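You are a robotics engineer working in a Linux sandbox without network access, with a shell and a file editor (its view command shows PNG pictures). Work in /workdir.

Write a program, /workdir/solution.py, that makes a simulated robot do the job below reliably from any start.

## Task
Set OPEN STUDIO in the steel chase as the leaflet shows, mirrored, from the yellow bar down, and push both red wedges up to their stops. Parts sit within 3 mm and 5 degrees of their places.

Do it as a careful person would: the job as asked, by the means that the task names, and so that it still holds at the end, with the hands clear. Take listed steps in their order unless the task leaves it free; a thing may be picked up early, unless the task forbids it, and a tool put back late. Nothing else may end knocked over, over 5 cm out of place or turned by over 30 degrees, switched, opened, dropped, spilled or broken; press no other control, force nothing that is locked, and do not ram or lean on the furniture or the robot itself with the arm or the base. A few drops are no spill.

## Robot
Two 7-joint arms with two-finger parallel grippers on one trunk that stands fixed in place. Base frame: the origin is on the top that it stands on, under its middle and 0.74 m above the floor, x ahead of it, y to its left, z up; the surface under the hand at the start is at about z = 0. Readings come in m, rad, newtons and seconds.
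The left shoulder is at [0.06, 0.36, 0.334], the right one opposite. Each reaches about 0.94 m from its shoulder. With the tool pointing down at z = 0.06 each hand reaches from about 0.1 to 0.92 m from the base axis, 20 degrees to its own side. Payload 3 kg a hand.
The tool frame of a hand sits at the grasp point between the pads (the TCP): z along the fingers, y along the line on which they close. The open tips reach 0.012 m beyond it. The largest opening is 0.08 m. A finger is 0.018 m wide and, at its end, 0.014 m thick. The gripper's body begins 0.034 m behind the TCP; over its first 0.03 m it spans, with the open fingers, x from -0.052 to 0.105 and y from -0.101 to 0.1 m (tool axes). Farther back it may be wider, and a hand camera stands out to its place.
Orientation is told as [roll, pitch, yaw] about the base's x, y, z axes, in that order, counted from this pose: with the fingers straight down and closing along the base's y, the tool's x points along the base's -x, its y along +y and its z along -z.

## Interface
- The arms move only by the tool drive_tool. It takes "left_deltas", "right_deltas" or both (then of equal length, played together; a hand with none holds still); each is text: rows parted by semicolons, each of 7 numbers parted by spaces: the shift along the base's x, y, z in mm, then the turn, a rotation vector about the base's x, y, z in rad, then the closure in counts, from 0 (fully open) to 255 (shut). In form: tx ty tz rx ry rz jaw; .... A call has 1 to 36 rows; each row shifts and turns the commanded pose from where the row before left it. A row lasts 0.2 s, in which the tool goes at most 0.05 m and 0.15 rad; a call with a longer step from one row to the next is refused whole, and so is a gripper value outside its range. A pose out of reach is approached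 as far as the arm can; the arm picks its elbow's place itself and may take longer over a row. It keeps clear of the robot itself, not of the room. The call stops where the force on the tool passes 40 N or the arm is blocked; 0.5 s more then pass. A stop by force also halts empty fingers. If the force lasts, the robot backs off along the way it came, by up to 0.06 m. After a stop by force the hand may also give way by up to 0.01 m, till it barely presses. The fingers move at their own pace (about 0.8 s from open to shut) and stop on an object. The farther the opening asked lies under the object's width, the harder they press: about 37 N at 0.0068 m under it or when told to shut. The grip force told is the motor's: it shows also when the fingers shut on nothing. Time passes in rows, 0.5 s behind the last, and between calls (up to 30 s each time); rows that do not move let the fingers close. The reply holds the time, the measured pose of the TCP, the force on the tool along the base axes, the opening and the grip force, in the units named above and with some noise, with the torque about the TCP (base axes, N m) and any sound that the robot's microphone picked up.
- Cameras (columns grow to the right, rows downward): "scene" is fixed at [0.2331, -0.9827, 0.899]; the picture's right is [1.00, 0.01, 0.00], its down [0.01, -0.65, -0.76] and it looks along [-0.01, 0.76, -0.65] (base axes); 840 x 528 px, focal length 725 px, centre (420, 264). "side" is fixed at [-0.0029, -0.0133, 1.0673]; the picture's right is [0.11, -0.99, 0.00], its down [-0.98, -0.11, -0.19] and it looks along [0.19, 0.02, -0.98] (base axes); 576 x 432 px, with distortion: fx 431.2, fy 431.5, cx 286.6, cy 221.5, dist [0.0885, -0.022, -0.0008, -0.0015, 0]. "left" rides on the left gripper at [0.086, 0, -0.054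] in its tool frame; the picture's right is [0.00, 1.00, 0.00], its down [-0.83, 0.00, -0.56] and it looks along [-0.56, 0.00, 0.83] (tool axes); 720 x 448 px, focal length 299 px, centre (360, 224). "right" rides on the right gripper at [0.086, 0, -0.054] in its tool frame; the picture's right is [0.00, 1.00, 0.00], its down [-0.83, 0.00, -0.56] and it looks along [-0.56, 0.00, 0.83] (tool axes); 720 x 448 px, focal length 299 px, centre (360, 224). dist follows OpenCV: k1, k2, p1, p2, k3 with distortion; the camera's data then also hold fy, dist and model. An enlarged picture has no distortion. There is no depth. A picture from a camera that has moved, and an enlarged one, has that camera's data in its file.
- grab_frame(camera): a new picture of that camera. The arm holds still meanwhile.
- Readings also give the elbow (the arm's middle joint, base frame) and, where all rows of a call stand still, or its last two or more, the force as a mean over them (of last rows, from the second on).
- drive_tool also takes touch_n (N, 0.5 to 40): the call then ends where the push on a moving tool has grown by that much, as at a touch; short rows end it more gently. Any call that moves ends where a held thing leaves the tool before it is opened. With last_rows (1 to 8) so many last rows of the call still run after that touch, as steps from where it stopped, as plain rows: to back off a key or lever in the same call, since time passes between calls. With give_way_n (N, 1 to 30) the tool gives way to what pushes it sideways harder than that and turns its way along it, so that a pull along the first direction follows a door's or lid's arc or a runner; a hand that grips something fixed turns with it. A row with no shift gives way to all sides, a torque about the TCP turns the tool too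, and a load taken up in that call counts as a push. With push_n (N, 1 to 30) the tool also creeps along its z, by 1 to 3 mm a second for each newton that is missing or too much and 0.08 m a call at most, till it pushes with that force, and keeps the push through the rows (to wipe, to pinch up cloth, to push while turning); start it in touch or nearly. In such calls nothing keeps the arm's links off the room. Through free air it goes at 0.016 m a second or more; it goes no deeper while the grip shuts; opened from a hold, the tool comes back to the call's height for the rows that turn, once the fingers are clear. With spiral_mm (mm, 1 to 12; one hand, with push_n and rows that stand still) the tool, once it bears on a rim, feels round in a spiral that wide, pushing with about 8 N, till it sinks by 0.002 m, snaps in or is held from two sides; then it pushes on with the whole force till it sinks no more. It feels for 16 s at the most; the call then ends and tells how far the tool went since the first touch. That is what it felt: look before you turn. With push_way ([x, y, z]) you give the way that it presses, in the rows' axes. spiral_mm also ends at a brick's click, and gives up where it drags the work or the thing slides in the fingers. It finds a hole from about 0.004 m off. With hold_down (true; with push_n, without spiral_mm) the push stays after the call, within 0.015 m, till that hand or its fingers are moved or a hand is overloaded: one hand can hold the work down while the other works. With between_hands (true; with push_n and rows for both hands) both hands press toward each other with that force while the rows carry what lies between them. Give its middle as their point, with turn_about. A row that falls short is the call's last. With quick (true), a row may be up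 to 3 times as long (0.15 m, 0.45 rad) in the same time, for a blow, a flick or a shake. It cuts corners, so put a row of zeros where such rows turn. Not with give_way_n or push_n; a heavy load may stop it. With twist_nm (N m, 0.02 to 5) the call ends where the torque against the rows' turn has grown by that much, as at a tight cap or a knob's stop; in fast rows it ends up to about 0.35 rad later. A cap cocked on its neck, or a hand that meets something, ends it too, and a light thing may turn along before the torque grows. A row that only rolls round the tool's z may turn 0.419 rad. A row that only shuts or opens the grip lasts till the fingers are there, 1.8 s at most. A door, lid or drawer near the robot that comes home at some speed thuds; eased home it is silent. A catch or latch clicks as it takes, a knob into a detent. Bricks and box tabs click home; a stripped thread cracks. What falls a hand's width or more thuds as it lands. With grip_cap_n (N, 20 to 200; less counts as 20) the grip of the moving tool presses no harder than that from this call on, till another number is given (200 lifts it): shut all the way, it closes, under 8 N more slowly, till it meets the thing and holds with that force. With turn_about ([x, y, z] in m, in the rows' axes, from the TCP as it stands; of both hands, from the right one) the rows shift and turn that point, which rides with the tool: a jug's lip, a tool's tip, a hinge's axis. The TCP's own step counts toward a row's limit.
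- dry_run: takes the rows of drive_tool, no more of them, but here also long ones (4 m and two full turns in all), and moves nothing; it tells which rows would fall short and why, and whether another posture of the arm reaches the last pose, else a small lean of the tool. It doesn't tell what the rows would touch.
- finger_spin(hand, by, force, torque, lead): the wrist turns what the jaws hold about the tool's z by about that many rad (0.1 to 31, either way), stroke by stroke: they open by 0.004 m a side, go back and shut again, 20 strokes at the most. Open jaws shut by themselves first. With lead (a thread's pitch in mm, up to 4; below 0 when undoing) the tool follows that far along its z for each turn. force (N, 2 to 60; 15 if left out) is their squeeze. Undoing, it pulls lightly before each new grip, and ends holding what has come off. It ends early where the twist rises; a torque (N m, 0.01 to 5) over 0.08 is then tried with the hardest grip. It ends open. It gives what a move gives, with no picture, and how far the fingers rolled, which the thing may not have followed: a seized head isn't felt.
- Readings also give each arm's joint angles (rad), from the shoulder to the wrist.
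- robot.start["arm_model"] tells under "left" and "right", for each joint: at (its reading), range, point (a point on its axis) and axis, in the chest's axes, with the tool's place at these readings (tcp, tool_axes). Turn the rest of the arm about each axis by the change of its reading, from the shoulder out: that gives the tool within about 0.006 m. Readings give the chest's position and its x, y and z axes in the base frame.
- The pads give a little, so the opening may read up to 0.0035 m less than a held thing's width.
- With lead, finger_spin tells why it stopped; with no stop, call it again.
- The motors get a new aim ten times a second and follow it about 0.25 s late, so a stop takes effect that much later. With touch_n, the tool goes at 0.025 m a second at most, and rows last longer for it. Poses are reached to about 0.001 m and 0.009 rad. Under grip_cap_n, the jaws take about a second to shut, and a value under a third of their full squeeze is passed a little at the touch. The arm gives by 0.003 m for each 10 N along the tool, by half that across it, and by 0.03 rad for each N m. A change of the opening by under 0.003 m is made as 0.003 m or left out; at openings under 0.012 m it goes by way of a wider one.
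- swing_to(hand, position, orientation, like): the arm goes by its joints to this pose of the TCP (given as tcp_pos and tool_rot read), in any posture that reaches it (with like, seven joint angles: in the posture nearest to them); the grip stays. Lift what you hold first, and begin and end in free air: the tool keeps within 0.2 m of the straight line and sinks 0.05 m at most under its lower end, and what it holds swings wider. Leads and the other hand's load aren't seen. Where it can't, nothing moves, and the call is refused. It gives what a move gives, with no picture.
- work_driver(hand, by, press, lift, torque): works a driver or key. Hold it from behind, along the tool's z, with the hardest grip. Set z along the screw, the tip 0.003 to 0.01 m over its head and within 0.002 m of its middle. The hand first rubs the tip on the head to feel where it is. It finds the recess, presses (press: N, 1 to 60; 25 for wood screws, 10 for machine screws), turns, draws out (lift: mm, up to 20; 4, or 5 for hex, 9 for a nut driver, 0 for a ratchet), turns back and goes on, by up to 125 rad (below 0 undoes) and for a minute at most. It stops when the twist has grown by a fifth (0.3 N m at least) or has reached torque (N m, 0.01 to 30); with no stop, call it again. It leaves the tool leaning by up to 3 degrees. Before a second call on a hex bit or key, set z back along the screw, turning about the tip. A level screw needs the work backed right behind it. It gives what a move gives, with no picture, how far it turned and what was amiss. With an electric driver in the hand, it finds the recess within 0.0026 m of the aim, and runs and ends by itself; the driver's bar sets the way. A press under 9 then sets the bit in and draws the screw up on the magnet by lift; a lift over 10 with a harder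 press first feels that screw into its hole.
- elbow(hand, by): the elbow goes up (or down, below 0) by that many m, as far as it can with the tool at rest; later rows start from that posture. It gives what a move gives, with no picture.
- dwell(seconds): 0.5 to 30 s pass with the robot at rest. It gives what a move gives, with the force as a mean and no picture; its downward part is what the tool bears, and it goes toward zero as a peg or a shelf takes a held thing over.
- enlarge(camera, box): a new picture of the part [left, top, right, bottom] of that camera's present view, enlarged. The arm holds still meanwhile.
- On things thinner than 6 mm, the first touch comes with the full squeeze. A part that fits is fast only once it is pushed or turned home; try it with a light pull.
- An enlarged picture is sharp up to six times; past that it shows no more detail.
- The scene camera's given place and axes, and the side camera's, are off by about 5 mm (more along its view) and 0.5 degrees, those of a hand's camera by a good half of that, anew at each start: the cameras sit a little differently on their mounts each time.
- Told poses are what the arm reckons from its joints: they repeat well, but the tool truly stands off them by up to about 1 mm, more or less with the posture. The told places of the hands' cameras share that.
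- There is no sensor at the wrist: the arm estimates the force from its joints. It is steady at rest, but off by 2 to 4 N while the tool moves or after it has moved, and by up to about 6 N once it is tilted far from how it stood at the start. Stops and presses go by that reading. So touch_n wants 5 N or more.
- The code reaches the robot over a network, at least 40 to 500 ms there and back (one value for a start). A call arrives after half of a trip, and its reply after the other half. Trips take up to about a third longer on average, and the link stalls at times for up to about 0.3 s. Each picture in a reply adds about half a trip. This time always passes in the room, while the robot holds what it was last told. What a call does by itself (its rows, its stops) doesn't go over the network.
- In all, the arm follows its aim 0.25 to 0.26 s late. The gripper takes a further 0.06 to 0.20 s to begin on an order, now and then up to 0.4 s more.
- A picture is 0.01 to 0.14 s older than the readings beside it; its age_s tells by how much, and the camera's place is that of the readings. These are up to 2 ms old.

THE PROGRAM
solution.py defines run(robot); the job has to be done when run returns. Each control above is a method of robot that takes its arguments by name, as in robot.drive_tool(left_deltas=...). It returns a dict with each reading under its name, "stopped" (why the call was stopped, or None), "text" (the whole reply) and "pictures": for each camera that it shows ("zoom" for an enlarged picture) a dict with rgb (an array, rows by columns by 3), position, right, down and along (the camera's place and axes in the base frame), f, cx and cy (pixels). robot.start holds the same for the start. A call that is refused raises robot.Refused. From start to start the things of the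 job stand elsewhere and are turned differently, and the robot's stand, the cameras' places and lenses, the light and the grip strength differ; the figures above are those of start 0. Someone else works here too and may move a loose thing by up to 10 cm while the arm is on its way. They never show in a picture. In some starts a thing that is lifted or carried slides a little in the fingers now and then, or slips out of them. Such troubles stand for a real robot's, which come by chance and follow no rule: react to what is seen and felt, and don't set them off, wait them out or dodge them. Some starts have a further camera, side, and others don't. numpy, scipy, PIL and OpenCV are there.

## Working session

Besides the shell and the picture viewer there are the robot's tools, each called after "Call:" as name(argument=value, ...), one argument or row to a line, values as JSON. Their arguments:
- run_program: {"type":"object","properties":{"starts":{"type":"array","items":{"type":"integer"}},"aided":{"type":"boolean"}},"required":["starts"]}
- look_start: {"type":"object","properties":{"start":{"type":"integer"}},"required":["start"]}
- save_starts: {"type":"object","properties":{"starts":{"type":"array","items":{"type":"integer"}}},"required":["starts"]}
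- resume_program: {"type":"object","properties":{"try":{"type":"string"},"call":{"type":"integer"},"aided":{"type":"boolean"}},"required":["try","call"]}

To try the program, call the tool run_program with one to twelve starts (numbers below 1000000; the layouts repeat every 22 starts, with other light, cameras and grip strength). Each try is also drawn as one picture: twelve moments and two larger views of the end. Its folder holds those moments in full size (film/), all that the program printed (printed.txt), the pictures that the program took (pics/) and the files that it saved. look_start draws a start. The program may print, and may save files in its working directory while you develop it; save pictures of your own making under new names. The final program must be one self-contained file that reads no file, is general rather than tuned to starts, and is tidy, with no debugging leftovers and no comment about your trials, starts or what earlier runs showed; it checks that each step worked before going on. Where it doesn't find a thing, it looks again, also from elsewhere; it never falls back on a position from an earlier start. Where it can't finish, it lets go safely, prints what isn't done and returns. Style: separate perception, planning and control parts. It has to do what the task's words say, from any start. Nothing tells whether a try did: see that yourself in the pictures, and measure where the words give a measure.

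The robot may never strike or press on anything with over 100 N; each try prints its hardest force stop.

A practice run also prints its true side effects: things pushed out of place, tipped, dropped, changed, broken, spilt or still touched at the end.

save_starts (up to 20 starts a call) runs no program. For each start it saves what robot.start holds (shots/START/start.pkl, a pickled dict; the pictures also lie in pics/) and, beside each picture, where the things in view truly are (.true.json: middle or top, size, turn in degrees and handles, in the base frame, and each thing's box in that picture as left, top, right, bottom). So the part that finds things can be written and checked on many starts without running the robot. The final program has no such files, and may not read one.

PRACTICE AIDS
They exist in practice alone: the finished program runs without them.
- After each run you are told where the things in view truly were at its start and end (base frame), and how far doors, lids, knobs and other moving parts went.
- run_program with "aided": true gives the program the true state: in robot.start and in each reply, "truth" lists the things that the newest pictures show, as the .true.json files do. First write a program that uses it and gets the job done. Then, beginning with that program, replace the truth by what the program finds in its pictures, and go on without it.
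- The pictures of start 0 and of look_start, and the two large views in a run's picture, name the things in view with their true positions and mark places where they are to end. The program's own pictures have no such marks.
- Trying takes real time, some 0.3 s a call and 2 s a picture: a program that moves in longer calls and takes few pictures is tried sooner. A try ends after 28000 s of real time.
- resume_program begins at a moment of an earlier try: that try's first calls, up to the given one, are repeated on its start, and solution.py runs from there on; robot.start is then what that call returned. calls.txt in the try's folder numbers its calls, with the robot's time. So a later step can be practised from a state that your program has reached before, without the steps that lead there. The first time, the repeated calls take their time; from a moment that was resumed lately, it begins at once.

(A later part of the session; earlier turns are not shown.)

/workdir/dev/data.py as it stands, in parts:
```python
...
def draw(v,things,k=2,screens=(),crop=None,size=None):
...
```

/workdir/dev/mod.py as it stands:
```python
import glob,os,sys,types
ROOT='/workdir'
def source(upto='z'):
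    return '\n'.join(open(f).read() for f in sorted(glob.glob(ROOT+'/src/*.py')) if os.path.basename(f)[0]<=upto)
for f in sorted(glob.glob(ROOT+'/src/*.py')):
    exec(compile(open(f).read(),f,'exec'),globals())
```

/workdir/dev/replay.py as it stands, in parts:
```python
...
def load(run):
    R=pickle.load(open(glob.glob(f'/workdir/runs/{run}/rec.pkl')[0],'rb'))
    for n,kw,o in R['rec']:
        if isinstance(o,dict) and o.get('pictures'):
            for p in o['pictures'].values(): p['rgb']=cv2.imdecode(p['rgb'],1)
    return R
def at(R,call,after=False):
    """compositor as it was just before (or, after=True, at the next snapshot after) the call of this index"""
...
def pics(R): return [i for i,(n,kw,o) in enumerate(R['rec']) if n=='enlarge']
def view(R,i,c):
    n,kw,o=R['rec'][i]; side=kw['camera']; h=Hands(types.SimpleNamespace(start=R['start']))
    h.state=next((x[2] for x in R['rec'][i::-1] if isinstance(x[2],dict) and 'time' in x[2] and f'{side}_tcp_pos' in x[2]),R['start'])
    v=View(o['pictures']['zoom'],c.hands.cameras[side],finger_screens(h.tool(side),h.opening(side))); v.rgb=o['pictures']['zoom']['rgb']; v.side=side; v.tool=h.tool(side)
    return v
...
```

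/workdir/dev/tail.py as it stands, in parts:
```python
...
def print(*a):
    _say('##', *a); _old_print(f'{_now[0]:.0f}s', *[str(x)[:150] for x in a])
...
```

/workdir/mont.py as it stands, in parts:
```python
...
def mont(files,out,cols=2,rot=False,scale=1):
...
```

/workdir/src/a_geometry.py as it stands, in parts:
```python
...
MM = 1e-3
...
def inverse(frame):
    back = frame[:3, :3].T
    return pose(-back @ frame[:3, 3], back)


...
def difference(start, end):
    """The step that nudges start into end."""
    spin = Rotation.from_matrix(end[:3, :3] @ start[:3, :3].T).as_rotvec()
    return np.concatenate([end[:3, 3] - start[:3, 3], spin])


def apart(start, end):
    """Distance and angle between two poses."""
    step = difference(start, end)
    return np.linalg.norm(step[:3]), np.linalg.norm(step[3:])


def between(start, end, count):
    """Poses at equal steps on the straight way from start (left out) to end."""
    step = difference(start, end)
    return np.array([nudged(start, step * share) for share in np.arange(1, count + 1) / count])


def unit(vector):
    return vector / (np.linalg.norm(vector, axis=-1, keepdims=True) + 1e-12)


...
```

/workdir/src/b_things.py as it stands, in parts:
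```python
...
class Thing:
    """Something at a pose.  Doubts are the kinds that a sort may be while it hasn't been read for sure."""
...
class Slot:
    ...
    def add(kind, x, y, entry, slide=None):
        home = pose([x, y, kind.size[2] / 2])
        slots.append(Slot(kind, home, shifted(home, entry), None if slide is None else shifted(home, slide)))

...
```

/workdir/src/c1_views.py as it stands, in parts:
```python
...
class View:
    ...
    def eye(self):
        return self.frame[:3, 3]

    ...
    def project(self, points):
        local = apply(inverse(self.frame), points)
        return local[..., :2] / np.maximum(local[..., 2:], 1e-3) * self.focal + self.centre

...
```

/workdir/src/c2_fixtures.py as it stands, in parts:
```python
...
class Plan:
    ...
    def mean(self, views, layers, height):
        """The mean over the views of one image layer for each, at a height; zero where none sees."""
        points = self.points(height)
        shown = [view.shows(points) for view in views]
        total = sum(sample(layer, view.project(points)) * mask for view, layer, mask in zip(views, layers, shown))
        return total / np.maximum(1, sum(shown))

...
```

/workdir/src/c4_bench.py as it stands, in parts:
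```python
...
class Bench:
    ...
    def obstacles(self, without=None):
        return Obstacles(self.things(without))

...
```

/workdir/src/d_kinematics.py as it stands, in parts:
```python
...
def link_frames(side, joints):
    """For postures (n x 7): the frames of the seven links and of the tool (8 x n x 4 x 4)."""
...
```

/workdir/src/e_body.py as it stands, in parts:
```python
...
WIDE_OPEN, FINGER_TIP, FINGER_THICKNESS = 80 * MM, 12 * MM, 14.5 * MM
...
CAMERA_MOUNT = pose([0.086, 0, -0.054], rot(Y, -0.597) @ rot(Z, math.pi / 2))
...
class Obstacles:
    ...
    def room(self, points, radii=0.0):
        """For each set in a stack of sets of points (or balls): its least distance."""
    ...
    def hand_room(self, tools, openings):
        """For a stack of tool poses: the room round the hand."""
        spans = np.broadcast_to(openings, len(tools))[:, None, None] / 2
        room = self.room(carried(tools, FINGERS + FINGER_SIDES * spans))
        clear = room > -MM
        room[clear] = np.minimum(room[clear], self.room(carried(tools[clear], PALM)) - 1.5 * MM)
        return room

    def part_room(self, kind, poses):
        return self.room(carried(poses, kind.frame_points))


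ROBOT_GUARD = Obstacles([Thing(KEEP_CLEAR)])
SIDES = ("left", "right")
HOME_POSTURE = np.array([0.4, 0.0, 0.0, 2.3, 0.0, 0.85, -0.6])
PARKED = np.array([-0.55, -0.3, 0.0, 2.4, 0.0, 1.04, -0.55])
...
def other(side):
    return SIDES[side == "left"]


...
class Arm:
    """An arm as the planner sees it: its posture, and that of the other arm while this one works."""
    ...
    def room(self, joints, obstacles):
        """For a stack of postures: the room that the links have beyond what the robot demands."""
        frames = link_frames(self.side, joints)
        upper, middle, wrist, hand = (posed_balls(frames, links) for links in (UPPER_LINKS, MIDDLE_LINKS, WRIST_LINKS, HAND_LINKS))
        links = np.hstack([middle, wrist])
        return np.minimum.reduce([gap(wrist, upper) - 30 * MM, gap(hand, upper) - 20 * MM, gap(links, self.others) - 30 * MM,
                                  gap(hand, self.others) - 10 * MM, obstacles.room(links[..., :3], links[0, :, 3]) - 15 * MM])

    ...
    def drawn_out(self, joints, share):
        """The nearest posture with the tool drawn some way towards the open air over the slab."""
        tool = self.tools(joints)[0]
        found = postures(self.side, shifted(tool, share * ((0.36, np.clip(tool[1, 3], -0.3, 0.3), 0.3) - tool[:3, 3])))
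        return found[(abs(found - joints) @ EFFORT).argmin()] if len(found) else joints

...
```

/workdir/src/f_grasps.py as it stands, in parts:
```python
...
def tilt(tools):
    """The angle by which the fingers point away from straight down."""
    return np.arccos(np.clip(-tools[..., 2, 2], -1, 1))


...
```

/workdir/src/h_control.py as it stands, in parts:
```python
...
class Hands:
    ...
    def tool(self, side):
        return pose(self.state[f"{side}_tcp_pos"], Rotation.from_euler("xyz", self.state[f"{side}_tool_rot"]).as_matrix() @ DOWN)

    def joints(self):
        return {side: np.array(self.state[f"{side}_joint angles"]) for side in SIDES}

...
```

```bash
cd /workdir && cat > dev/track.py <<'EOF'
import sys,pickle,glob; sys.path.insert(0,'/workdir/dev')
from mod import *
np.set_printoptions(precision=2,suppress=True,linewidth=200)
out={}
for f in sorted(sum([glob.glob(f'/workdir/runs/{a}*/rec.pkl') for a in sys.argv[1:]],[])):
    R=pickle.load(open(f,'rb')); st=R['start']; cmd={s:np.array(st[s+'_tcp_pos']) for s in SIDES}; ok={s:False for s in SIDES}
    for i,(n,kw,o) in enumerate(R['rec']):
        if not isinstance(o,dict) or n=='enlarge': continue
        if n=='swing_to':
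            s=kw['hand']; cmd[s]=np.array(kw['position']); ok[s]=not o['stopped']
            out.setdefault('swing',[]).append(np.r_[np.array(o[s+'_tcp_pos'])-cmd[s],np.array(o[s+'_tcp_pos'])-cmd[s]])
        else:
            for s in SIDES:
                if s+'_deltas' in kw:
                    rows=np.array([[float(x) for x in r.split()] for r in kw[s+'_deltas'].split(';')]); d=rows[:,:3].sum(0)/1000
                    cmd[s]=cmd[s]+d; m=np.array(o[s+'_tcp_pos'])
                    if o['stopped']: ok[s]=False
                    if ok[s]:
                        k=('grip' if abs(d).max()==0 else ('down' if d[2]<-0.02 else 'up' if d[2]>0.02 else 'side'))+('T' if 'touch_n' in kw else '')+('F' if np.linalg.norm(o[s+'_ft_force'])>2.5 else '')
                        out.setdefault(k,[]).append(np.r_[m-cmd[s],m-np.array(st[s+'_tcp_pos'])-d])
        st=o
print('kind n | vs tracked cmd: mean, sd | vs measured+delta: mean, sd')
for k,v in sorted(out.items()):
    v=np.array(v)*1000; print(f'{k:8s}{len(v):4d}',np.median(v[:,:3],0),v[:,:3].std(0),'|',np.median(v[:,3:],0),v[:,3:].std(0))
EOF
python3 dev/track.py 015
```

```text
kind n | vs tracked cmd: mean, sd | vs measured+delta: mean, sd
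down     156 [0.1  0.02 0.08] [0.36 0.42 0.4 ] | [-0.03  0.09  0.15] [0.44 0.43 0.5 ]
downF     39 [0.16 0.26 0.09] [0.39 0.33 0.35] | [-0.13  0.18  0.08] [0.47 0.44 0.4 ]
downT    116 [0.11 0.02 0.17] [0.37 0.42 0.43] | [-0.01 -0.03  0.05] [0.46 0.4  0.58]
downTF    50 [0.3  0.17 0.24] [0.38 0.39 0.71] | [ 0.08 -0.05  0.23] [0.44 0.46 0.73]
grip     251 [ 0.12 -0.05  0.05] [0.34 0.46 0.5 ] | [0. 0. 0.] [0.17 0.25 0.29]
gripF     42 [ 0.29  0.18 -0.01] [0.41 0.5  0.64] | [0. 0. 0.] [0.14 0.26 0.37]
side      75 [0.38 0.1  0.19] [0.52 0.43 0.43] | [ 0.28 -0.1  -0.04] [0.72 0.59 0.47]
sideF     14 [ 0.27 -0.07 -0.13] [0.48 0.33 0.39] | [ 0.29 -0.39 -0.08] [0.32 0.49 0.49]
sideT     19 [0.11 0.33 0.19] [0.32 0.48 0.49] | [-0.14  0.27  0.09] [0.27 0.44 0.46]
sideTF    48 [0.   0.72 0.68] [0.61 0.79 0.9 ] | [-0.32  0.54  0.46] [0.58 0.64 0.46]
swing    486 [ 0.22 -0.02 -0.11] [0.47 1.99 0.33] | [ 0.22 -0.02 -0.11] [0.47 1.99 0.33]
up       140 [ 0.04 -0.1   0.08] [0.42 0.5  0.48] | [-0.3   0.   -0.11] [0.48 0.61 0.67]
upF       21 [-0.08  0.15  0.02] [0.43 0.46 0.39] | [-0.2  -0.1   0.15] [0.45 0.43 0.52]
```

```bash
cd /workdir && cat >> dev/swings.py <<'EOF'
EOF
python3 - <<'EOF'
import sys,pickle,glob,numpy as np
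np.set_printoptions(precision=2,suppress=True,linewidth=200)
cnt=0
for f in sorted(glob.glob('/workdir/runs/015*/rec.pkl')):
    R=pickle.load(open(f,'rb')); st=R['start']
    for i,(n,kw,o) in enumerate(R['rec']):
        if n=='swing_to' and isinstance(o,dict):
            side=kw['hand']; q0=np.array(st[side+'_joint angles']); q1=np.array(kw['like']); q2=np.array(o[side+'_joint angles'])
            if (min(q0[5],q1[5])<0.1 or max(abs(q0[4]),abs(q1[4]))>1.6) and not (f.endswith('start2/rec.pkl') and i>720):
                print(f.split('/')[-2][9:],i,q0,q1,'got',q2[4:] , f"w{st[side+'_grip_width']*1000:.0f} t{o['time']-st['time']:.1f}")
        if isinstance(o,dict) and 'left_joint angles' in o: st=o
EOF
```

```text
13 386 [ 1.03  1.16  0.33  0.94  0.04  0.94 -1.24] [ 0.62  0.36  0.49  2.51 -0.04  0.01 -0.47] got [-0.01  0.01 -0.5 ] w49 t3.2
13 394 [ 0.59  0.37  0.52  2.52 -0.03 -0.04 -0.5 ] [ 0.89  0.3   0.34  2.36 -0.2   0.5  -0.18] got [-0.22  0.5  -0.17] w0 t1.7
2 581 [ 0.68  0.07  0.09  2.54 -0.74  0.93 -1.67] [ 0.72  0.15  0.16  2.69 -2.01  0.73 -0.38] got [-2.    0.72 -0.38] w31 t2.5
2 589 [ 0.69  0.15  0.18  2.69 -2.    0.73 -0.39] [ 0.19  0.35  0.35  2.28  0.2   1.04 -2.73] got [ 0.2   1.04 -2.73] w27 t4.6
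2 619 [ 0.91  0.35  0.32  2.27 -0.2   0.54 -1.76] [-0.43  0.22  0.35  2.75 -2.16 -0.37 -0.67] got [-2.14 -0.38 -0.69] w0 t6.7
2 630 [-0.44  0.22  0.32  2.78 -2.06 -0.38 -0.79] [-1.61  0.23  1.73  2.56 -2.84 -0.58  0.25] got [-2.84 -0.57  0.26] w35 t3.5
2 682 [-1.6   0.24  1.72  2.56 -2.84 -0.57  0.26] [-1.81  0.21  2.13  2.67 -1.97 -0.18 -1.1 ] got [-2.06 -0.18 -0.99] w35 t12.4
2 687 [-1.79  0.2   2.12  2.64 -2.06 -0.18 -0.99] [-2.43  0.2   2.82  2.57 -2.31 -0.31 -0.62] got [-2.35 -0.3  -0.58] w35 t2.5
2 692 [-2.35  0.2   2.75  2.57 -2.35 -0.3  -0.58] [-2.4   0.24  2.86  2.52 -2.54 -0.34 -0.33] got [-2.57 -0.34 -0.3 ] w35 t1.8
2 697 [-2.37  0.24  2.83  2.52 -2.57 -0.34 -0.3 ] [-2.34  0.27  2.85  2.5  -2.7  -0.36 -0.14] got [-2.71 -0.36 -0.12] w35 t1.7
2 702 [-2.33  0.27  2.83  2.5  -2.71 -0.36 -0.12] [-2.31  0.29  2.84  2.49 -2.77 -0.38 -0.04] got [-2.73 -0.38 -0.09] w35 t1.6
2 705 [-2.35  0.29  2.87  2.49 -2.73 -0.38 -0.09] [-2.33  0.29  2.86  2.48 -2.77 -0.38 -0.04] got [-2.79 -0.38 -0.02] w35 t1.0
2 710 [-2.3   0.29  2.84  2.48 -2.79 -0.38 -0.02] [-2.3   0.3   2.85  2.48 -2.81 -0.39  0.01] got [-2.8  -0.39 -0.01] w35 t1.4
2 713 [-2.31  0.3   2.86  2.48 -2.8  -0.39 -0.01] [-2.31  0.3   2.85  2.48 -2.81 -0.39  0.01] got [-2.8  -0.39 -0.01] w35 t1.1
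2 718 [-2.32  0.3   2.86  2.48 -2.8  -0.39 -0.01] [-2.27  0.31  2.84  2.47 -2.85 -0.39  0.06] got [-2.8  -0.39 -0.  ] w35 t1.5
```

```bash
cd /workdir && cat > dev/swings2.py <<'EOF'
import sys,pickle,glob; sys.path.insert(0,'/workdir/dev')
from mod import *
np.set_printoptions(precision=1,suppress=True,linewidth=200)
rows=[]
for f in sorted(sum([glob.glob(f'/workdir/runs/{a}*/rec.pkl') for a in sys.argv[1:]],[])):
    R=pickle.load(open(f,'rb')); st=R['start']; seen=set()
    for i,(n,kw,o) in enumerate(R['rec']):
        if n=='swing_to':
            side=kw['hand']; q0=np.array(st[side+'_joint angles']); q1=np.array(kw['like'])
            key=(tuple(q0.round(2)),tuple(q1.round(2)))
            if key not in seen:
                seen.add(key)
                T=link_frames(side,np.linspace(q0,q1,41))[-1]; z=T[:,:3,2]
                lin=unit(np.linspace(z[0],z[-1],41))
                ang=lambda a,b: np.degrees(np.arccos(np.clip((a*b).sum(-1),-1,1)))
                rel=Rotation.from_matrix(T[1:,:3,:3]@T[:-1,:3,:3].swapaxes(1,2)).magnitude().sum()
                t=np.degrees(tilt(T)); w=st[side+'_grip_width']; held=st[side+'_gripper_force']>5 and w>0.004
                rows.append((isinstance(o,dict),held,f.split('/')[-2][9:],i,np.array([ang(z,lin).max(),t.max()-max(t[0],t[-1]),ang(z,z[0]).max(),ang(z[0],z[-1]),np.degrees(rel),np.degrees(apart(T[0],T[-1])[1]),(o['time']-st['time']) if isinstance(o,dict) else 0,abs(q1-q0).max()])))
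        if isinstance(o,dict) and 'left_joint angles' in o: st=o
print('dev-from-slerp, extra tilt, max from start, z change, total rot, net rot, time, dq')
for ok in (0,1):
  for held in (0,1):
    A=np.array([r[4] for r in rows if r[0]==ok and r[1]==held]); print('ok',ok,'held',held,len(A))
    if len(A):
      for p in (0,5,50,95,100): print('  ',p,np.percentile(A,p,axis=0))
for r in [r for r in rows if not r[0]][:8]: print(r[1:])
print('slow'); 
for r in sorted([r for r in rows if r[0]],key=lambda r:-r[4][6]/(1+r[4][7]))[:6]: print(r[1:])
EOF
python3 dev/swings2.py 015
```

```text
dev-from-slerp, extra tilt, max from start, z change, total rot, net rot, time, dq
ok 0 held 0 1
   0 [ 1.2  1.1  1.2  0.2 43.1 43.   0.   1. ]
   5 [ 1.2  1.1  1.2  0.2 43.1 43.   0.   1. ]
   50 [ 1.2  1.1  1.2  0.2 43.1 43.   0.   1. ]
   95 [ 1.2  1.1  1.2  0.2 43.1 43.   0.   1. ]
   100 [ 1.2  1.1  1.2  0.2 43.1 43.   0.   1. ]
ok 0 held 1 208
   0 [ 3.4  0.   9.2  1.7 21.4  4.7  0.   0.9]
   5 [ 7.6  0.1 12.8  3.5 32.1 18.5  0.   1.2]
   50 [18.2  8.7 28.4 23.4 90.2 74.6  0.   2.6]
   95 [ 30.5  17.3  35.8  35.7 229.1 165.2   0.    3.2]
   100 [ 41.5  25.4  39.6  35.9 389.6 166.2   0.    3.5]
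ok 1 held 0 277
   0 [0.  0.  0.1 0.  0.3 0.  1.2 0.2]
   5 [ 0.1  0.   0.3  0.2 12.7 11.5  1.8  0.4]
   50 [ 2.   0.  15.8 15.8 63.4 63.1  3.   1.1]
   95 [ 11.6   1.8  52.4  52.4 161.  142.8   5.    2.1]
   100 [ 27.5  27.1  81.5  81.5 275.2 178.7  30.    4.4]
ok 1 held 1 105
   0 [0. 0. 0. 0. 0. 0. 1. 0.]
   5 [0.  0.  0.  0.  0.1 0.  1.4 0. ]
   50 [ 1.2  0.   1.9  1.2 63.1 63.   2.5  1.2]
   95 [  3.6   1.3  25.2  25.2 186.2 163.3   4.8   2.6]
   100 [ 33.1   5.1  82.9  82.9 289.4 179.6  12.4   4.4]
(False, '13', 404, array([ 1.2,  1.1,  1.2,  0.2, 43.1, 43. ,  0. ,  1. ]))
(True, '2', 392, array([ 6.4,  2. , 13.3, 13.3, 78.9, 77.7,  0. ,  1.6]))
(True, '2', 480, array([ 18.9,   7.4,  17.1,   5.1, 389.6,  29.8,   0. ,   3.1]))
(True, '2', 482, array([ 13. ,   5.8,  21. ,  21. , 195.5, 165. ,   0. ,   2. ]))
(True, '2', 627, array([16.5,  0. , 23. , 23. , 48.8, 31.7,  0. ,  1.9]))
(True, '2', 628, array([ 6.1,  0. , 20.9, 20.7, 26.3, 24.1,  0. ,  1.3]))
(True, '2', 629, array([14.6,  1.6, 27.2, 20.7, 37.2, 24.1,  0. ,  1.9]))
(True, '2', 631, array([23.5, 11.8, 36.9, 20.9, 63.3, 24.3,  0. ,  2.7]))
slow
(False, '5', 22, array([ 2.8,  0. , 35.3, 35.3, 36.2, 35.6, 26.4,  0.7]))
(False, '13', 22, array([  1.6,   0. ,  17.3,  17.3, 101. , 100.5,  29.4,   1.3]))
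(False, '2', 22, array([  0.9,   0. ,  17.3,  17.3, 104.2, 103.6,  30. ,   1.8]))
(False, '0', 22, array([ 6.3,  0. , 17.2, 17.2, 79.3, 76.1, 29.2,  2.3]))
(False, '0', 66, array([ 0.2,  0.2,  0.2,  0. ,  0.4,  0. , 10. ,  0.2]))
(False, '2', 564, array([ 0.1,  0. ,  6.3,  6.3, 25. , 25. , 10.4,  0.4]))
```

```bash
cd /workdir && python3 - <<'EOF'
import re
s=open('dev/swings2.py').read()
s=s.replace("rows.append((isinstance(o,dict),held,","u0=ang(T[:,:3,:3]@T[0,2,:3],Z); u1=ang(T[:,:3,:3]@T[-1,2,:3],Z); sl=between(T[0],T[-1],40); full=np.degrees(Rotation.from_matrix(T[1:,:3,:3]@sl[:,:3,:3].swapaxes(1,2)).magnitude()).max(); P=T[:,:3,3]\n                rows.append((isinstance(o,dict),held,")
s=s.replace("np.array([ang(z,lin).max(),t.max()-max(t[0],t[-1]),ang(z,z[0]).max(),ang(z[0],z[-1]),np.degrees(rel)","np.array([ang(z,lin).max(),u0.max()-u0[-1],u0.max(),np.minimum(u0,u1).max(),full")
s=s[:s.index("print('dev-from")]+"""
print('dev z, extra load tilt, load tilt, min both, full dev, net rot, time, dq')
H=[r for r in rows if r[1]]
print('accepted');[print(r[2:]) for r in sorted([r for r in H if r[0]],key=lambda r:-r[4][0])[:9]]
print('refused');[print(r[2:]) for r in sorted([r for r in H if not r[0]],key=lambda r:r[4][0])[:12]]
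"""
open('dev/swings3.py','w').write(s)
EOF
python3 dev/swings3.py 015
```

```text
dev z, extra load tilt, load tilt, min both, full dev, net rot, time, dq
accepted
('2', 589, array([33.1,  0. , 82.9, 49.3, 33.5, 82.9,  4.6,  2.3]))
('2', 481, array([  7. ,   0.1,  18.1,  15.1, 179.9, 165.4,   3.4,   1.6]))
('2', 362, array([ 5.8,  1.8,  1.8,  1.8,  1.9, 75.8,  1.9,  0.8]))
('2', 630, array([5.6, 5.5, 5.5, 5.5, 5.6, 0. , 3.5, 1.4]))
('2', 682, array([ 4.2,  0. , 35.1, 18.9,  6. , 45.6, 12.4,  1.4]))
('5', 99, array([ 3.6,  0. , 16.9,  9.3,  3.9, 18. ,  3. ,  1. ]))
('5', 324, array([  3.5,   5. ,   5.3,   5.3,   5.2, 163.6,   3.9,   2.3]))
('2', 249, array([  3.1,   0. ,  27.8,  18.3, 179.2,  74. ,   6.5,   4.3]))
('2', 224, array([ 3.1,  0. ,  7.6,  4. ,  3.1, 12. ,  1.9,  0.7]))
refused
('2', 668, array([ 3.4,  0. , 23.8, 12. ,  3.8, 24.3,  0. ,  0.9]))
('2', 657, array([  6.1,   0. ,  31.5,  15.7,   9.8, 108.5,   0. ,   1.8]))
('2', 628, array([ 6.1,  0. , 23.5, 12. ,  6.6, 24.1,  0. ,  1.3]))
('2', 685, array([ 6.2,  0. , 22.4, 12.9,  5. , 55.2,  0. ,  0.9]))
('2', 678, array([ 6.3,  0. , 42.2, 23.6,  8.9, 50.4,  0. ,  1.6]))
('2', 392, array([ 6.4,  0.1, 14. , 10.8,  6.1, 77.7,  0. ,  1.6]))
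('2', 638, array([ 6.6,  0. , 14.9,  9.6,  8.8, 64.8,  0. ,  0.9]))
('2', 661, array([ 6.7,  0. , 26.9, 13.3,  6.8, 32.6,  0. ,  1. ]))
('2', 642, array([ 6.8,  0. , 10.1,  5.3,  7.8, 24.8,  0. ,  0.9]))
('2', 843, array([ 7.3,  0. , 24. , 14.3,  7.8, 33.3,  0. ,  1.5]))
('2', 849, array([ 7.5,  0. , 24. , 14.3,  8. , 33.3,  0. ,  1.5]))
('2', 844, array([ 7.8,  0. , 24. , 14.3,  8.3, 33.3,  0. ,  1.5]))
```

```bash
cd /workdir && cat > dev/t_route.py <<'EOF'
from replay import *
np.set_printoptions(precision=2,suppress=True,linewidth=200)
def why(arm,path,ob,opening,load):
    tools=arm.tools(path); P=tools[:,:3,3]
    rooms=[arm.room(path,ob)+12*MM,ob.hand_room(tools,opening),ROBOT_GUARD.hand_room(tools,WIDE_OPEN)+8*MM]+([ob.part_room(load.kind,tools@load.pose)] if load else [])
    return [(np.array([r[0],r.min(),r[-1]])*1000).round().astype(int).tolist() for r in rooms], round(1000*(P[:,2].min()-P[[0,-1],2].min())), round(1000*np.linalg.norm(P-np.linspace(P[0],P[-1],len(P)),axis=1).max())
for run,call,side in (('015_start0',73,'left'),('015_start5',9999,'left')):
    R=load(run); c=at(R,call); j=c.hands.joints(); print(run,j,c.hands.tool(side)[:3,3])
    arm=Arm(side,j[side],j[other(side)]); ob=c.bench.obstacles(); goal=PARKED
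    start,middle=arm.joints,(arm.joints+goal)/2
    for vias in ([], [(middle, 0.25)], [(middle, 0.7)], [(start, 0.4)], [(start, 0.7), (HOME_POSTURE, 1), (goal, 0.7)]):
        route=[start,*[arm.drawn_out(*v) for v in vias],goal]
        print([why(arm,np.linspace(*leg,30),ob,0.08,None) for leg in zip(route,route[1:])])
EOF
cd dev && OMP_NUM_THREADS=1 python3 t_route.py; cd ..; python3 dev/replay.py 015_start0 60 63 65 70
```

```text
015_start0 {'left': array([-1.03,  0.62,  0.01,  1.97,  0.95,  1.16,  1.59]), 'right': array([-0.54, -0.3 , -0.01,  2.4 , -0.  ,  1.04, -0.55])} [0.45 0.74 0.08]
[([[27, 27, 27], [0, -3, 28], [36, 36, 36]], 0, 18)]
[([[27, 27, 27], [0, -4, 28], [36, 36, 36]], 0, 21), ([[27, 27, 27], [28, 28, 28], [36, 36, 36]], 0, 5)]
[([[27, 27, 27], [0, -5, 28], [36, 36, 36]], 0, 67), ([[27, 27, 27], [28, 28, 28], [36, 36, 36]], 0, 8)]
[([[27, 27, 27], [0, -6, 28], [36, 36, 36]], 0, 13), ([[27, 27, 27], [28, 28, 28], [36, 36, 36]], 0, 20)]
[([[27, 27, 27], [0, -5, 28], [36, 36, 36]], 0, 60), ([[27, 27, 27], [28, 28, 28], [36, 36, 36]], 0, 20), ([[27, 27, 27], [28, 28, 28], [36, 36, 36]], 0, 20), ([[27, 27, 27], [28, 28, 28], [36, 36, 36]], 0, 18)]
015_start5 {'left': array([-0.74,  0.66,  1.41,  2.72, -1.21,  0.7 , -2.98]), 'right': array([-0.58, -0.3 ,  0.02,  2.4 ,  0.01,  1.04, -0.56])} [0.29 0.07 0.1 ]
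[([[27, 27, 27], [25, 0, 28], [36, 36, 36]], -37, 140)]
[([[27, 27, 27], [25, -4, 28], [36, 36, 36]], -41, 68), ([[27, 27, 27], [28, 28, 28], [36, 36, 36]], 0, 28)]
[([[27, 27, 27], [25, 3, 28], [36, 36, 36]], -27, 97), ([[27, 27, 27], [28, 28, 28], [36, 36, 36]], 0, 39)]
[([[27, 27, 27], [25, 25, 28], [36, 36, 36]], 0, 4), ([[27, 27, 27], [28, 28, 28], [36, 36, 36]], -90, 156)]
[([[27, 27, 27], [25, 25, 28], [36, 36, 36]], 0, 14), ([[27, 27, 27], [28, 11, 28], [36, 36, 36]], -146, 194), ([[27, 27, 27], [28, 28, 28], [36, 36, 36]], 0, 20), ([[27, 27, 27], [28, 28, 28], [36, 36, 36]], 0, 18)]
```

View /workdir/pics/a.png

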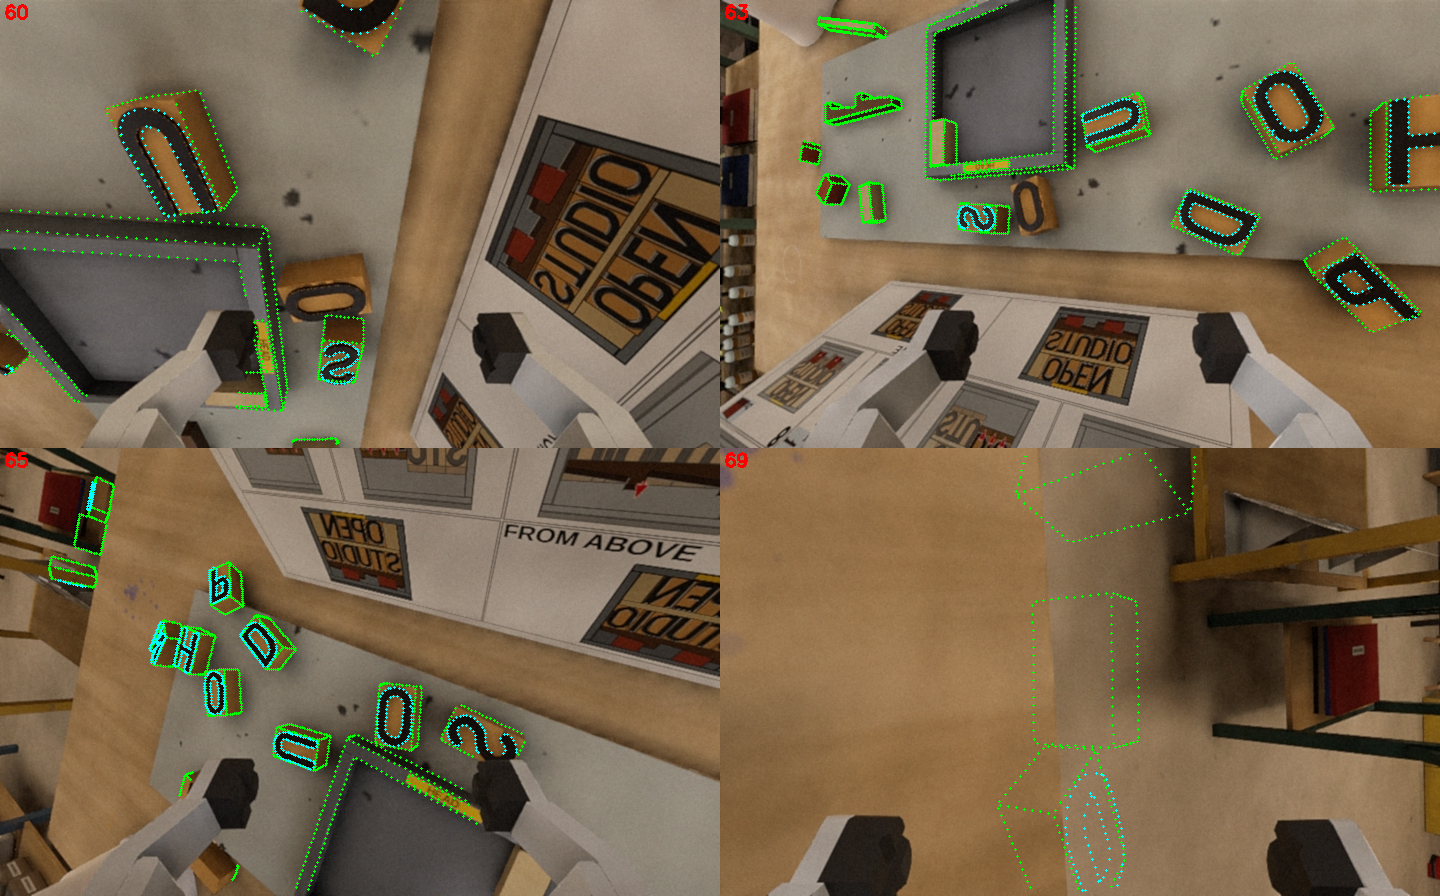

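```bash
cd /workdir && cat > dev/t_inhand.py <<'EOF'
from replay import *
R=load(sys.argv[1]); P=pics(R); ims=[]
for a in sys.argv[2:]:
    i=max(p for p in P if p<=int(a)); c=at(R,i,True); v=view(R,i,c); c0=at(R,i)
    T=[Thing(c0.load.part.kind,v.tool@(c.load or c0.load).part.pose)]
    im=draw(v,T,3,screens=T); px=v.project(T[0].middle)*3
    x,y=int(px[0]),int(px[1]); ims.append(im[max(0,y-300):max(0,y-300)+600,x-350:x+350])
mont(ims,'/workdir/pics/a.png',2)
EOF
cd dev && python3 t_inhand.py 015_start5 445 450 638 640; cd ..; python3 dev/calls.py 015_start5 163:167 170:174 445:447 472:474
```

```text
163 drive_tool r n2 d[  0.5   0.5 -30.5] r[-0.3  0.2  0. ] j255  -> [283.3  22.8  64.9] F[-0.7  0.2  0.7] w0.0 
164 drive_tool r n11 d[ -0.9  -0.9 -33.7] r[0.3 0.  0. ] j255 T -> [282.6  21.6  31.9] F[-1.4 -0.8  0.1] w0.0 
165 drive_tool r n10 d[24.7  0.3 -0.7] r[-0.2  0.   0. ] j255 T -> [289.8  21.7  32.1] F[-0.6  0.6  0.3] w0.0 STOP stopped in row 4 (
166 drive_tool r n1 d[-3. -0.  0.] r[0. 0. 0.] j255  -> [286.8  21.8  31.1] F[-0.1  0.9 -0.5] w0.0 
167 drive_tool r n5 d[ 0.   0.  65.1] r[0. 0. 0.] j255  -> [286.9  21.   96.7] F[-0.5 -0.5 -0.8] w0.0 

170 drive_tool r n2 d[  0.4  -0.6 -29.9] r[ 0.3 -0.1  0.1] j255  -> [290.2  22.4  65.7] F[1.1 1.2 0.1] w0.0 
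171 drive_tool r n11 d[ -0.4   0.  -34.6] r[-0.1  0.1 -0.2] j255 T -> [289.3  22.2  31.4] F[ 0.4 -0.2 -0.3] w0.0 
172 drive_tool r n8 d[17.8  0.3 -0.3] r[-0.1  0.  -0.2] j255 T -> [299.8  23.3  31.4] F[-0.6  0.  -0.7] w0.0 STOP stopped in row 5 (
173 drive_tool r n1 d[-3. -0.  0.] r[0. 0. 0.] j255  -> [296.8  22.8  31.8] F[-0.2  0.4 -1.1] w0.0 
174 drive_tool r n6 d[ 0.   0.  64.3] r[0. 0. 0.] j255  -> [296.2  22.6  95.4] F[ 0.5  0.7 -1. ] w0.0 

445 drive_tool l n2 d[ -0.6  -2.8 -30.9] r[-0.3 -0.1 -0.5] j255  -> [264.2  72.   65.7] F[-0.2  1.8  0. ] w49.2 
446 drive_tool l n16 d[  0.1  -0.7 -34.9] r[ 0.2 -0.1  0.1] j255 T -> [265.   71.4  51.6] F[ 0.2  1.9 -0.1] w49.2 STOP stopped in row 8 (
447 drive_tool l n5 d[ 0.   0.  44.2] r[0. 0. 0.] j255  -> [264.5  70.6  96.1] F[0.1 2.  0.2] w49.2 

472 drive_tool r n2 d[ -0.2  -1.3 -30.5] r[-0.3 -0.6 -0.2] j255  -> [265.1  72.2  66.8] F[-1.1  2.5 -0.7] w49.6 
473 drive_tool r n17 d[ -0.3  -0.5 -35.7] r[-0.3  0.3 -0.2] j255 T -> [264.9  71.8  54.5] F[-0.4 -0.1  0.2] w49.6 STOP stopped in row 7 (
474 drive_tool r n5 d[ 0.   0.  41.6] r[0. 0. 0.] j255  -> [264.2  70.8  95.2] F[1.5 0.8 0.7] w49.6 
```

View /workdir/pics/a.png

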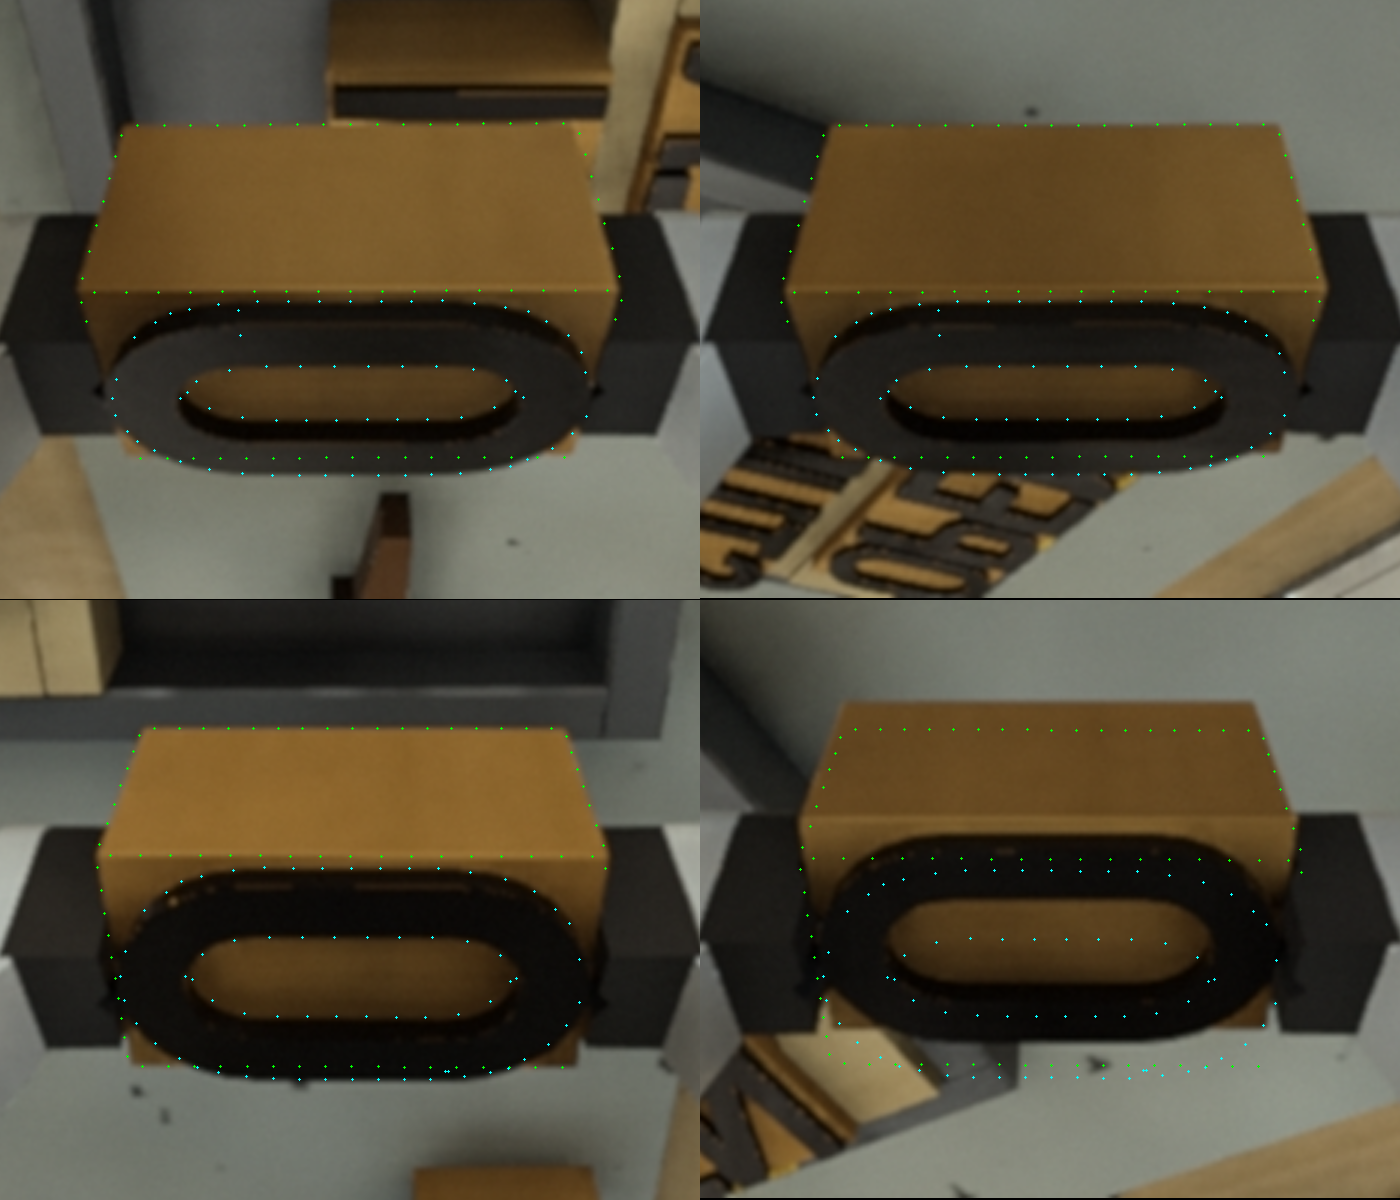

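```bash
cd /workdir && cat > dev/t_drift.py <<'EOF'
from replay import *
np.set_printoptions(precision=1,suppress=True,linewidth=200)
R=load('015_start5'); P=pics(R)
print(R['rec'][P[30]][2].keys(), {k:v for k,v in R['rec'][P[30]][2]['pictures']['zoom'].items() if k!='rgb'})
c=at(R,600); out={}
for i in P:
    v=view(R,i,c); rel=inverse(v.tool)@v.told; d=difference(CAMERA_MOUNT,rel); out.setdefault(R['rec'][i-1][0],[]).append(np.r_[d[:3]*1000,np.degrees(d[3:])])
    if 630<i<660: print(i,R['rec'][i-1][0],d[:3]*1000,np.degrees(d[3:]))
for k,v in out.items(): print(k,len(v),np.median(v,0),np.std(v,0).round(2).tolist())
EOF
cd dev && python3 t_drift.py; cd ..; python3 dev/calls.py 015_start5 -j 634:642
```

```text
dict_keys(['stopped', 'text', '1.45 times; it has an f, cx and cy of its own', 'pictures']) {'position': array([ 0.4, -0. ,  0.5]), 'right': array([ 0.,  1., -0.]), 'down': array([ 1., -0., -0.]), 'along': array([-0., -0., -1.]), 'f': 433.4, 'cx': 360.0, 'cy': 324.8, 'age_s': 0.016}
637 swing_to [-1.   0.9 -0.2] [ 0.   0.1 -0. ]
639 swing_to [1.5 0.5 0. ] [ 0.1  0.  -0. ]
644 drive_tool [1.2 0.1 0.8] [ 0.1  0.1 -0. ]
647 drive_tool [1.2 0.4 0.5] [-0.  -0.1  0.1]
649 swing_to [-0.1  1.3  0.8] [0.1 0.  0.1]
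651 swing_to [1.5 0.5 0.3] [ 0.1 -0.1 -0. ]
658 swing_to [-1.   0.9 -0.3] [-0.  -0.   0.1]
drive_tool 96 [ 1.   0.2 -0.   0.   0.   0. ] [0.85, 0.7, 0.37, 0.05, 0.06, 0.04]
enlarge 8 [ 0.3  0.6 -0.1  0.  -0.   0. ] [0.14, 0.15, 0.1, 0.11, 0.04, 0.03]
swing_to 89 [ 0.4  0.5  0.  -0.  -0.   0.1] [0.94, 0.62, 0.46, 0.06, 0.08, 0.17]
634 drive_tool l n1 d[0. 0. 0.] r[0. 0. 0.] j255  -> [280.3 169.1  30.4] F[0.  1.8 1.1] w49.2  q[0.61, 0.19, 0.1, 2.91, 0.08, 0.22, 0.11]
635 drive_tool l n5 d[ 0.   0.  65.5] r[0. 0. 0.] j255  -> [279.4 169.4  95.9] F[-0.4  1.4  0.1] w49.2  q[0.6, -0.11, 0.12, 2.95, 0.11, 0.47, 0.09]
636 swing_to l [264.8  75.4  99.9] [ 0.  10.  90.1] like [0.49, -0.01, 0.58, 2.91, 0.77, 0.13, 1.88] -> [265.   75.5 100. ] F[-0.2  1.2  0.1] w49.2  q[0.72, -0.01, 0.35, 2.91, 0.76, 0.13, 1.89]
637 pic left
638 swing_to l [277.9 170.   94.5] [ -0.1   9.4 -30. ] like [0.42, -0.12, 0.33, 2.96, 0.17, 0.46, 0.06] -> [278.3 170.   94.4] F[-0.2  2.1 -0.6] w49.2  q[0.45, -0.12, 0.29, 2.96, 0.16, 0.45, 0.06]
639 pic left
640 drive_tool l n2 d[  2.2  -1.2 -27.5] r[ 1.3  2.1 -0.3] j255  -> [279.5 168.2  67.2] F[ 0.   2.4 -0.5] w49.2  q[0.42, 0.03, 0.29, 2.92, 0.07, 0.4, 0.12]
641 drive_tool l n17 d[  1.    0.5 -35.3] r[-0.2  0.   0.1] j255 T -> [281.8 169.3  33.6] F[-0.3  1.7  0.9] w49.2 STOP stopped in row 17  q[0.44, 0.18, 0.23, 2.89, -0.05, 0.28, 0.19]
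642 drive_tool l n1 d[0. 0. 0.] r[0. 0. 0.] j80  -> [281.1 169.5  33.6] F[-0.3  2.  -0.1] w55.2  q[0.44, 0.18, 0.23, 2.89, -0.05, 0.28, 0.19]
```

```bash
cd /workdir && cat > dev/t_drift.py <<'EOF'
from replay import *
np.set_printoptions(precision=2,suppress=True,linewidth=200)
for run in ('015_start5','015_start13','015_start2'):
  R=load(run); P=pics(R); c=at(R,400); out={}
  for i in P:
    v=view(R,i,c); m=v.tool@CAMERA_MOUNT; d=difference(m,v.told); out.setdefault(v.side,[]).append((d[:3]*1000,v.tool,np.degrees(d[3:])))
  for s,L in out.items():
    D=np.array([l[0] for l in L]); T=np.array([l[1] for l in L])
    # d = w + R t
    A=np.concatenate([np.concatenate([np.eye(3),t[:3,:3]],1) for t in T]); x=np.linalg.lstsq(A,D.ravel(),rcond=None)[0]
    res=(A@x-D.ravel()).reshape(-1,3)
    A2=np.concatenate([np.concatenate([np.eye(3),t[:3,:3],np.kron(np.eye(3),t[:3,3]-[.3,0,.1])],1) for t in T]); x2=np.linalg.lstsq(A2,D.ravel(),rcond=None)[0]
    print(run,s,len(L),'world',x[:3],'tool',x[3:],'res',res.std(0),'res w/ position',(A2@x2-D.ravel()).reshape(-1,3).std(0),'rot',np.mean([l[2] for l in L],0),np.std([l[2] for l in L],0))
  for s in SIDES:
    p=R['start']['pictures'][s]; h=Hands(types.SimpleNamespace(start=R['start'])); print('   start',s,(p['position']-(h.tool(s)@CAMERA_MOUNT)[:3,3])*1000)
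EOF
cd dev && python3 t_drift.py
```

```text
015_start5 left 132 world [-0.91  1.05 -0.01] tool [ 0.18  0.03 -0.06] res [0.22 0.24 0.26] res w/ position [0.22 0.24 0.26] rot [-0.04 -0.02 -0.05] [0.08 0.05 0.12]
015_start5 right 61 world [-0.03  0.56  0.39] tool [0.05 0.08 0.12] res [0.31 0.23 0.24] res w/ position [0.3  0.22 0.24] rot [-0.05 -0.02 -0.06] [0.06 0.04 0.11]
   start left [-0.7   0.77  0.1 ]
   start right [-0.1  0.6  0.5]
015_start13 left 26 world [ 0.87  1.39 -0.02] tool [ 0.17 -0.05 -0.01] res [0.15 0.22 0.16] res w/ position [0.15 0.21 0.13] rot [ 0.03 -0.04 -0.03] [0.04 0.03 0.04]
015_start13 right 83 world [0.66 0.31 0.17] tool [ 0.2  -0.01 -0.08] res [0.2 0.2 0.2] res w/ position [0.2 0.2 0.2] rot [ 0.04 -0.03 -0.04] [0.04 0.05 0.06]
   start left [0.7 1.6 0.2]
   start right [0.6 0.4 0.2]
015_start2 left 37 world [ 0.67 -1.31 -0.14] tool [ 0.22  0.03 -0.18] res [0.28 0.21 0.23] res w/ position [0.28 0.2  0.21] rot [ 0.03  0.05 -0.  ] [0.04 0.05 0.05]
015_start2 right 79 world [-0.14 -0.54  0.26] tool [ 0.2  -0.02 -0.  ] res [0.18 0.17 0.16] res w/ position [0.17 0.17 0.16] rot [0.05 0.04 0.01] [0.04 0.05 0.04]
   start left [ 0.19 -1.39  0.23]
   start right [-0.31 -0.77  0.33]
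```

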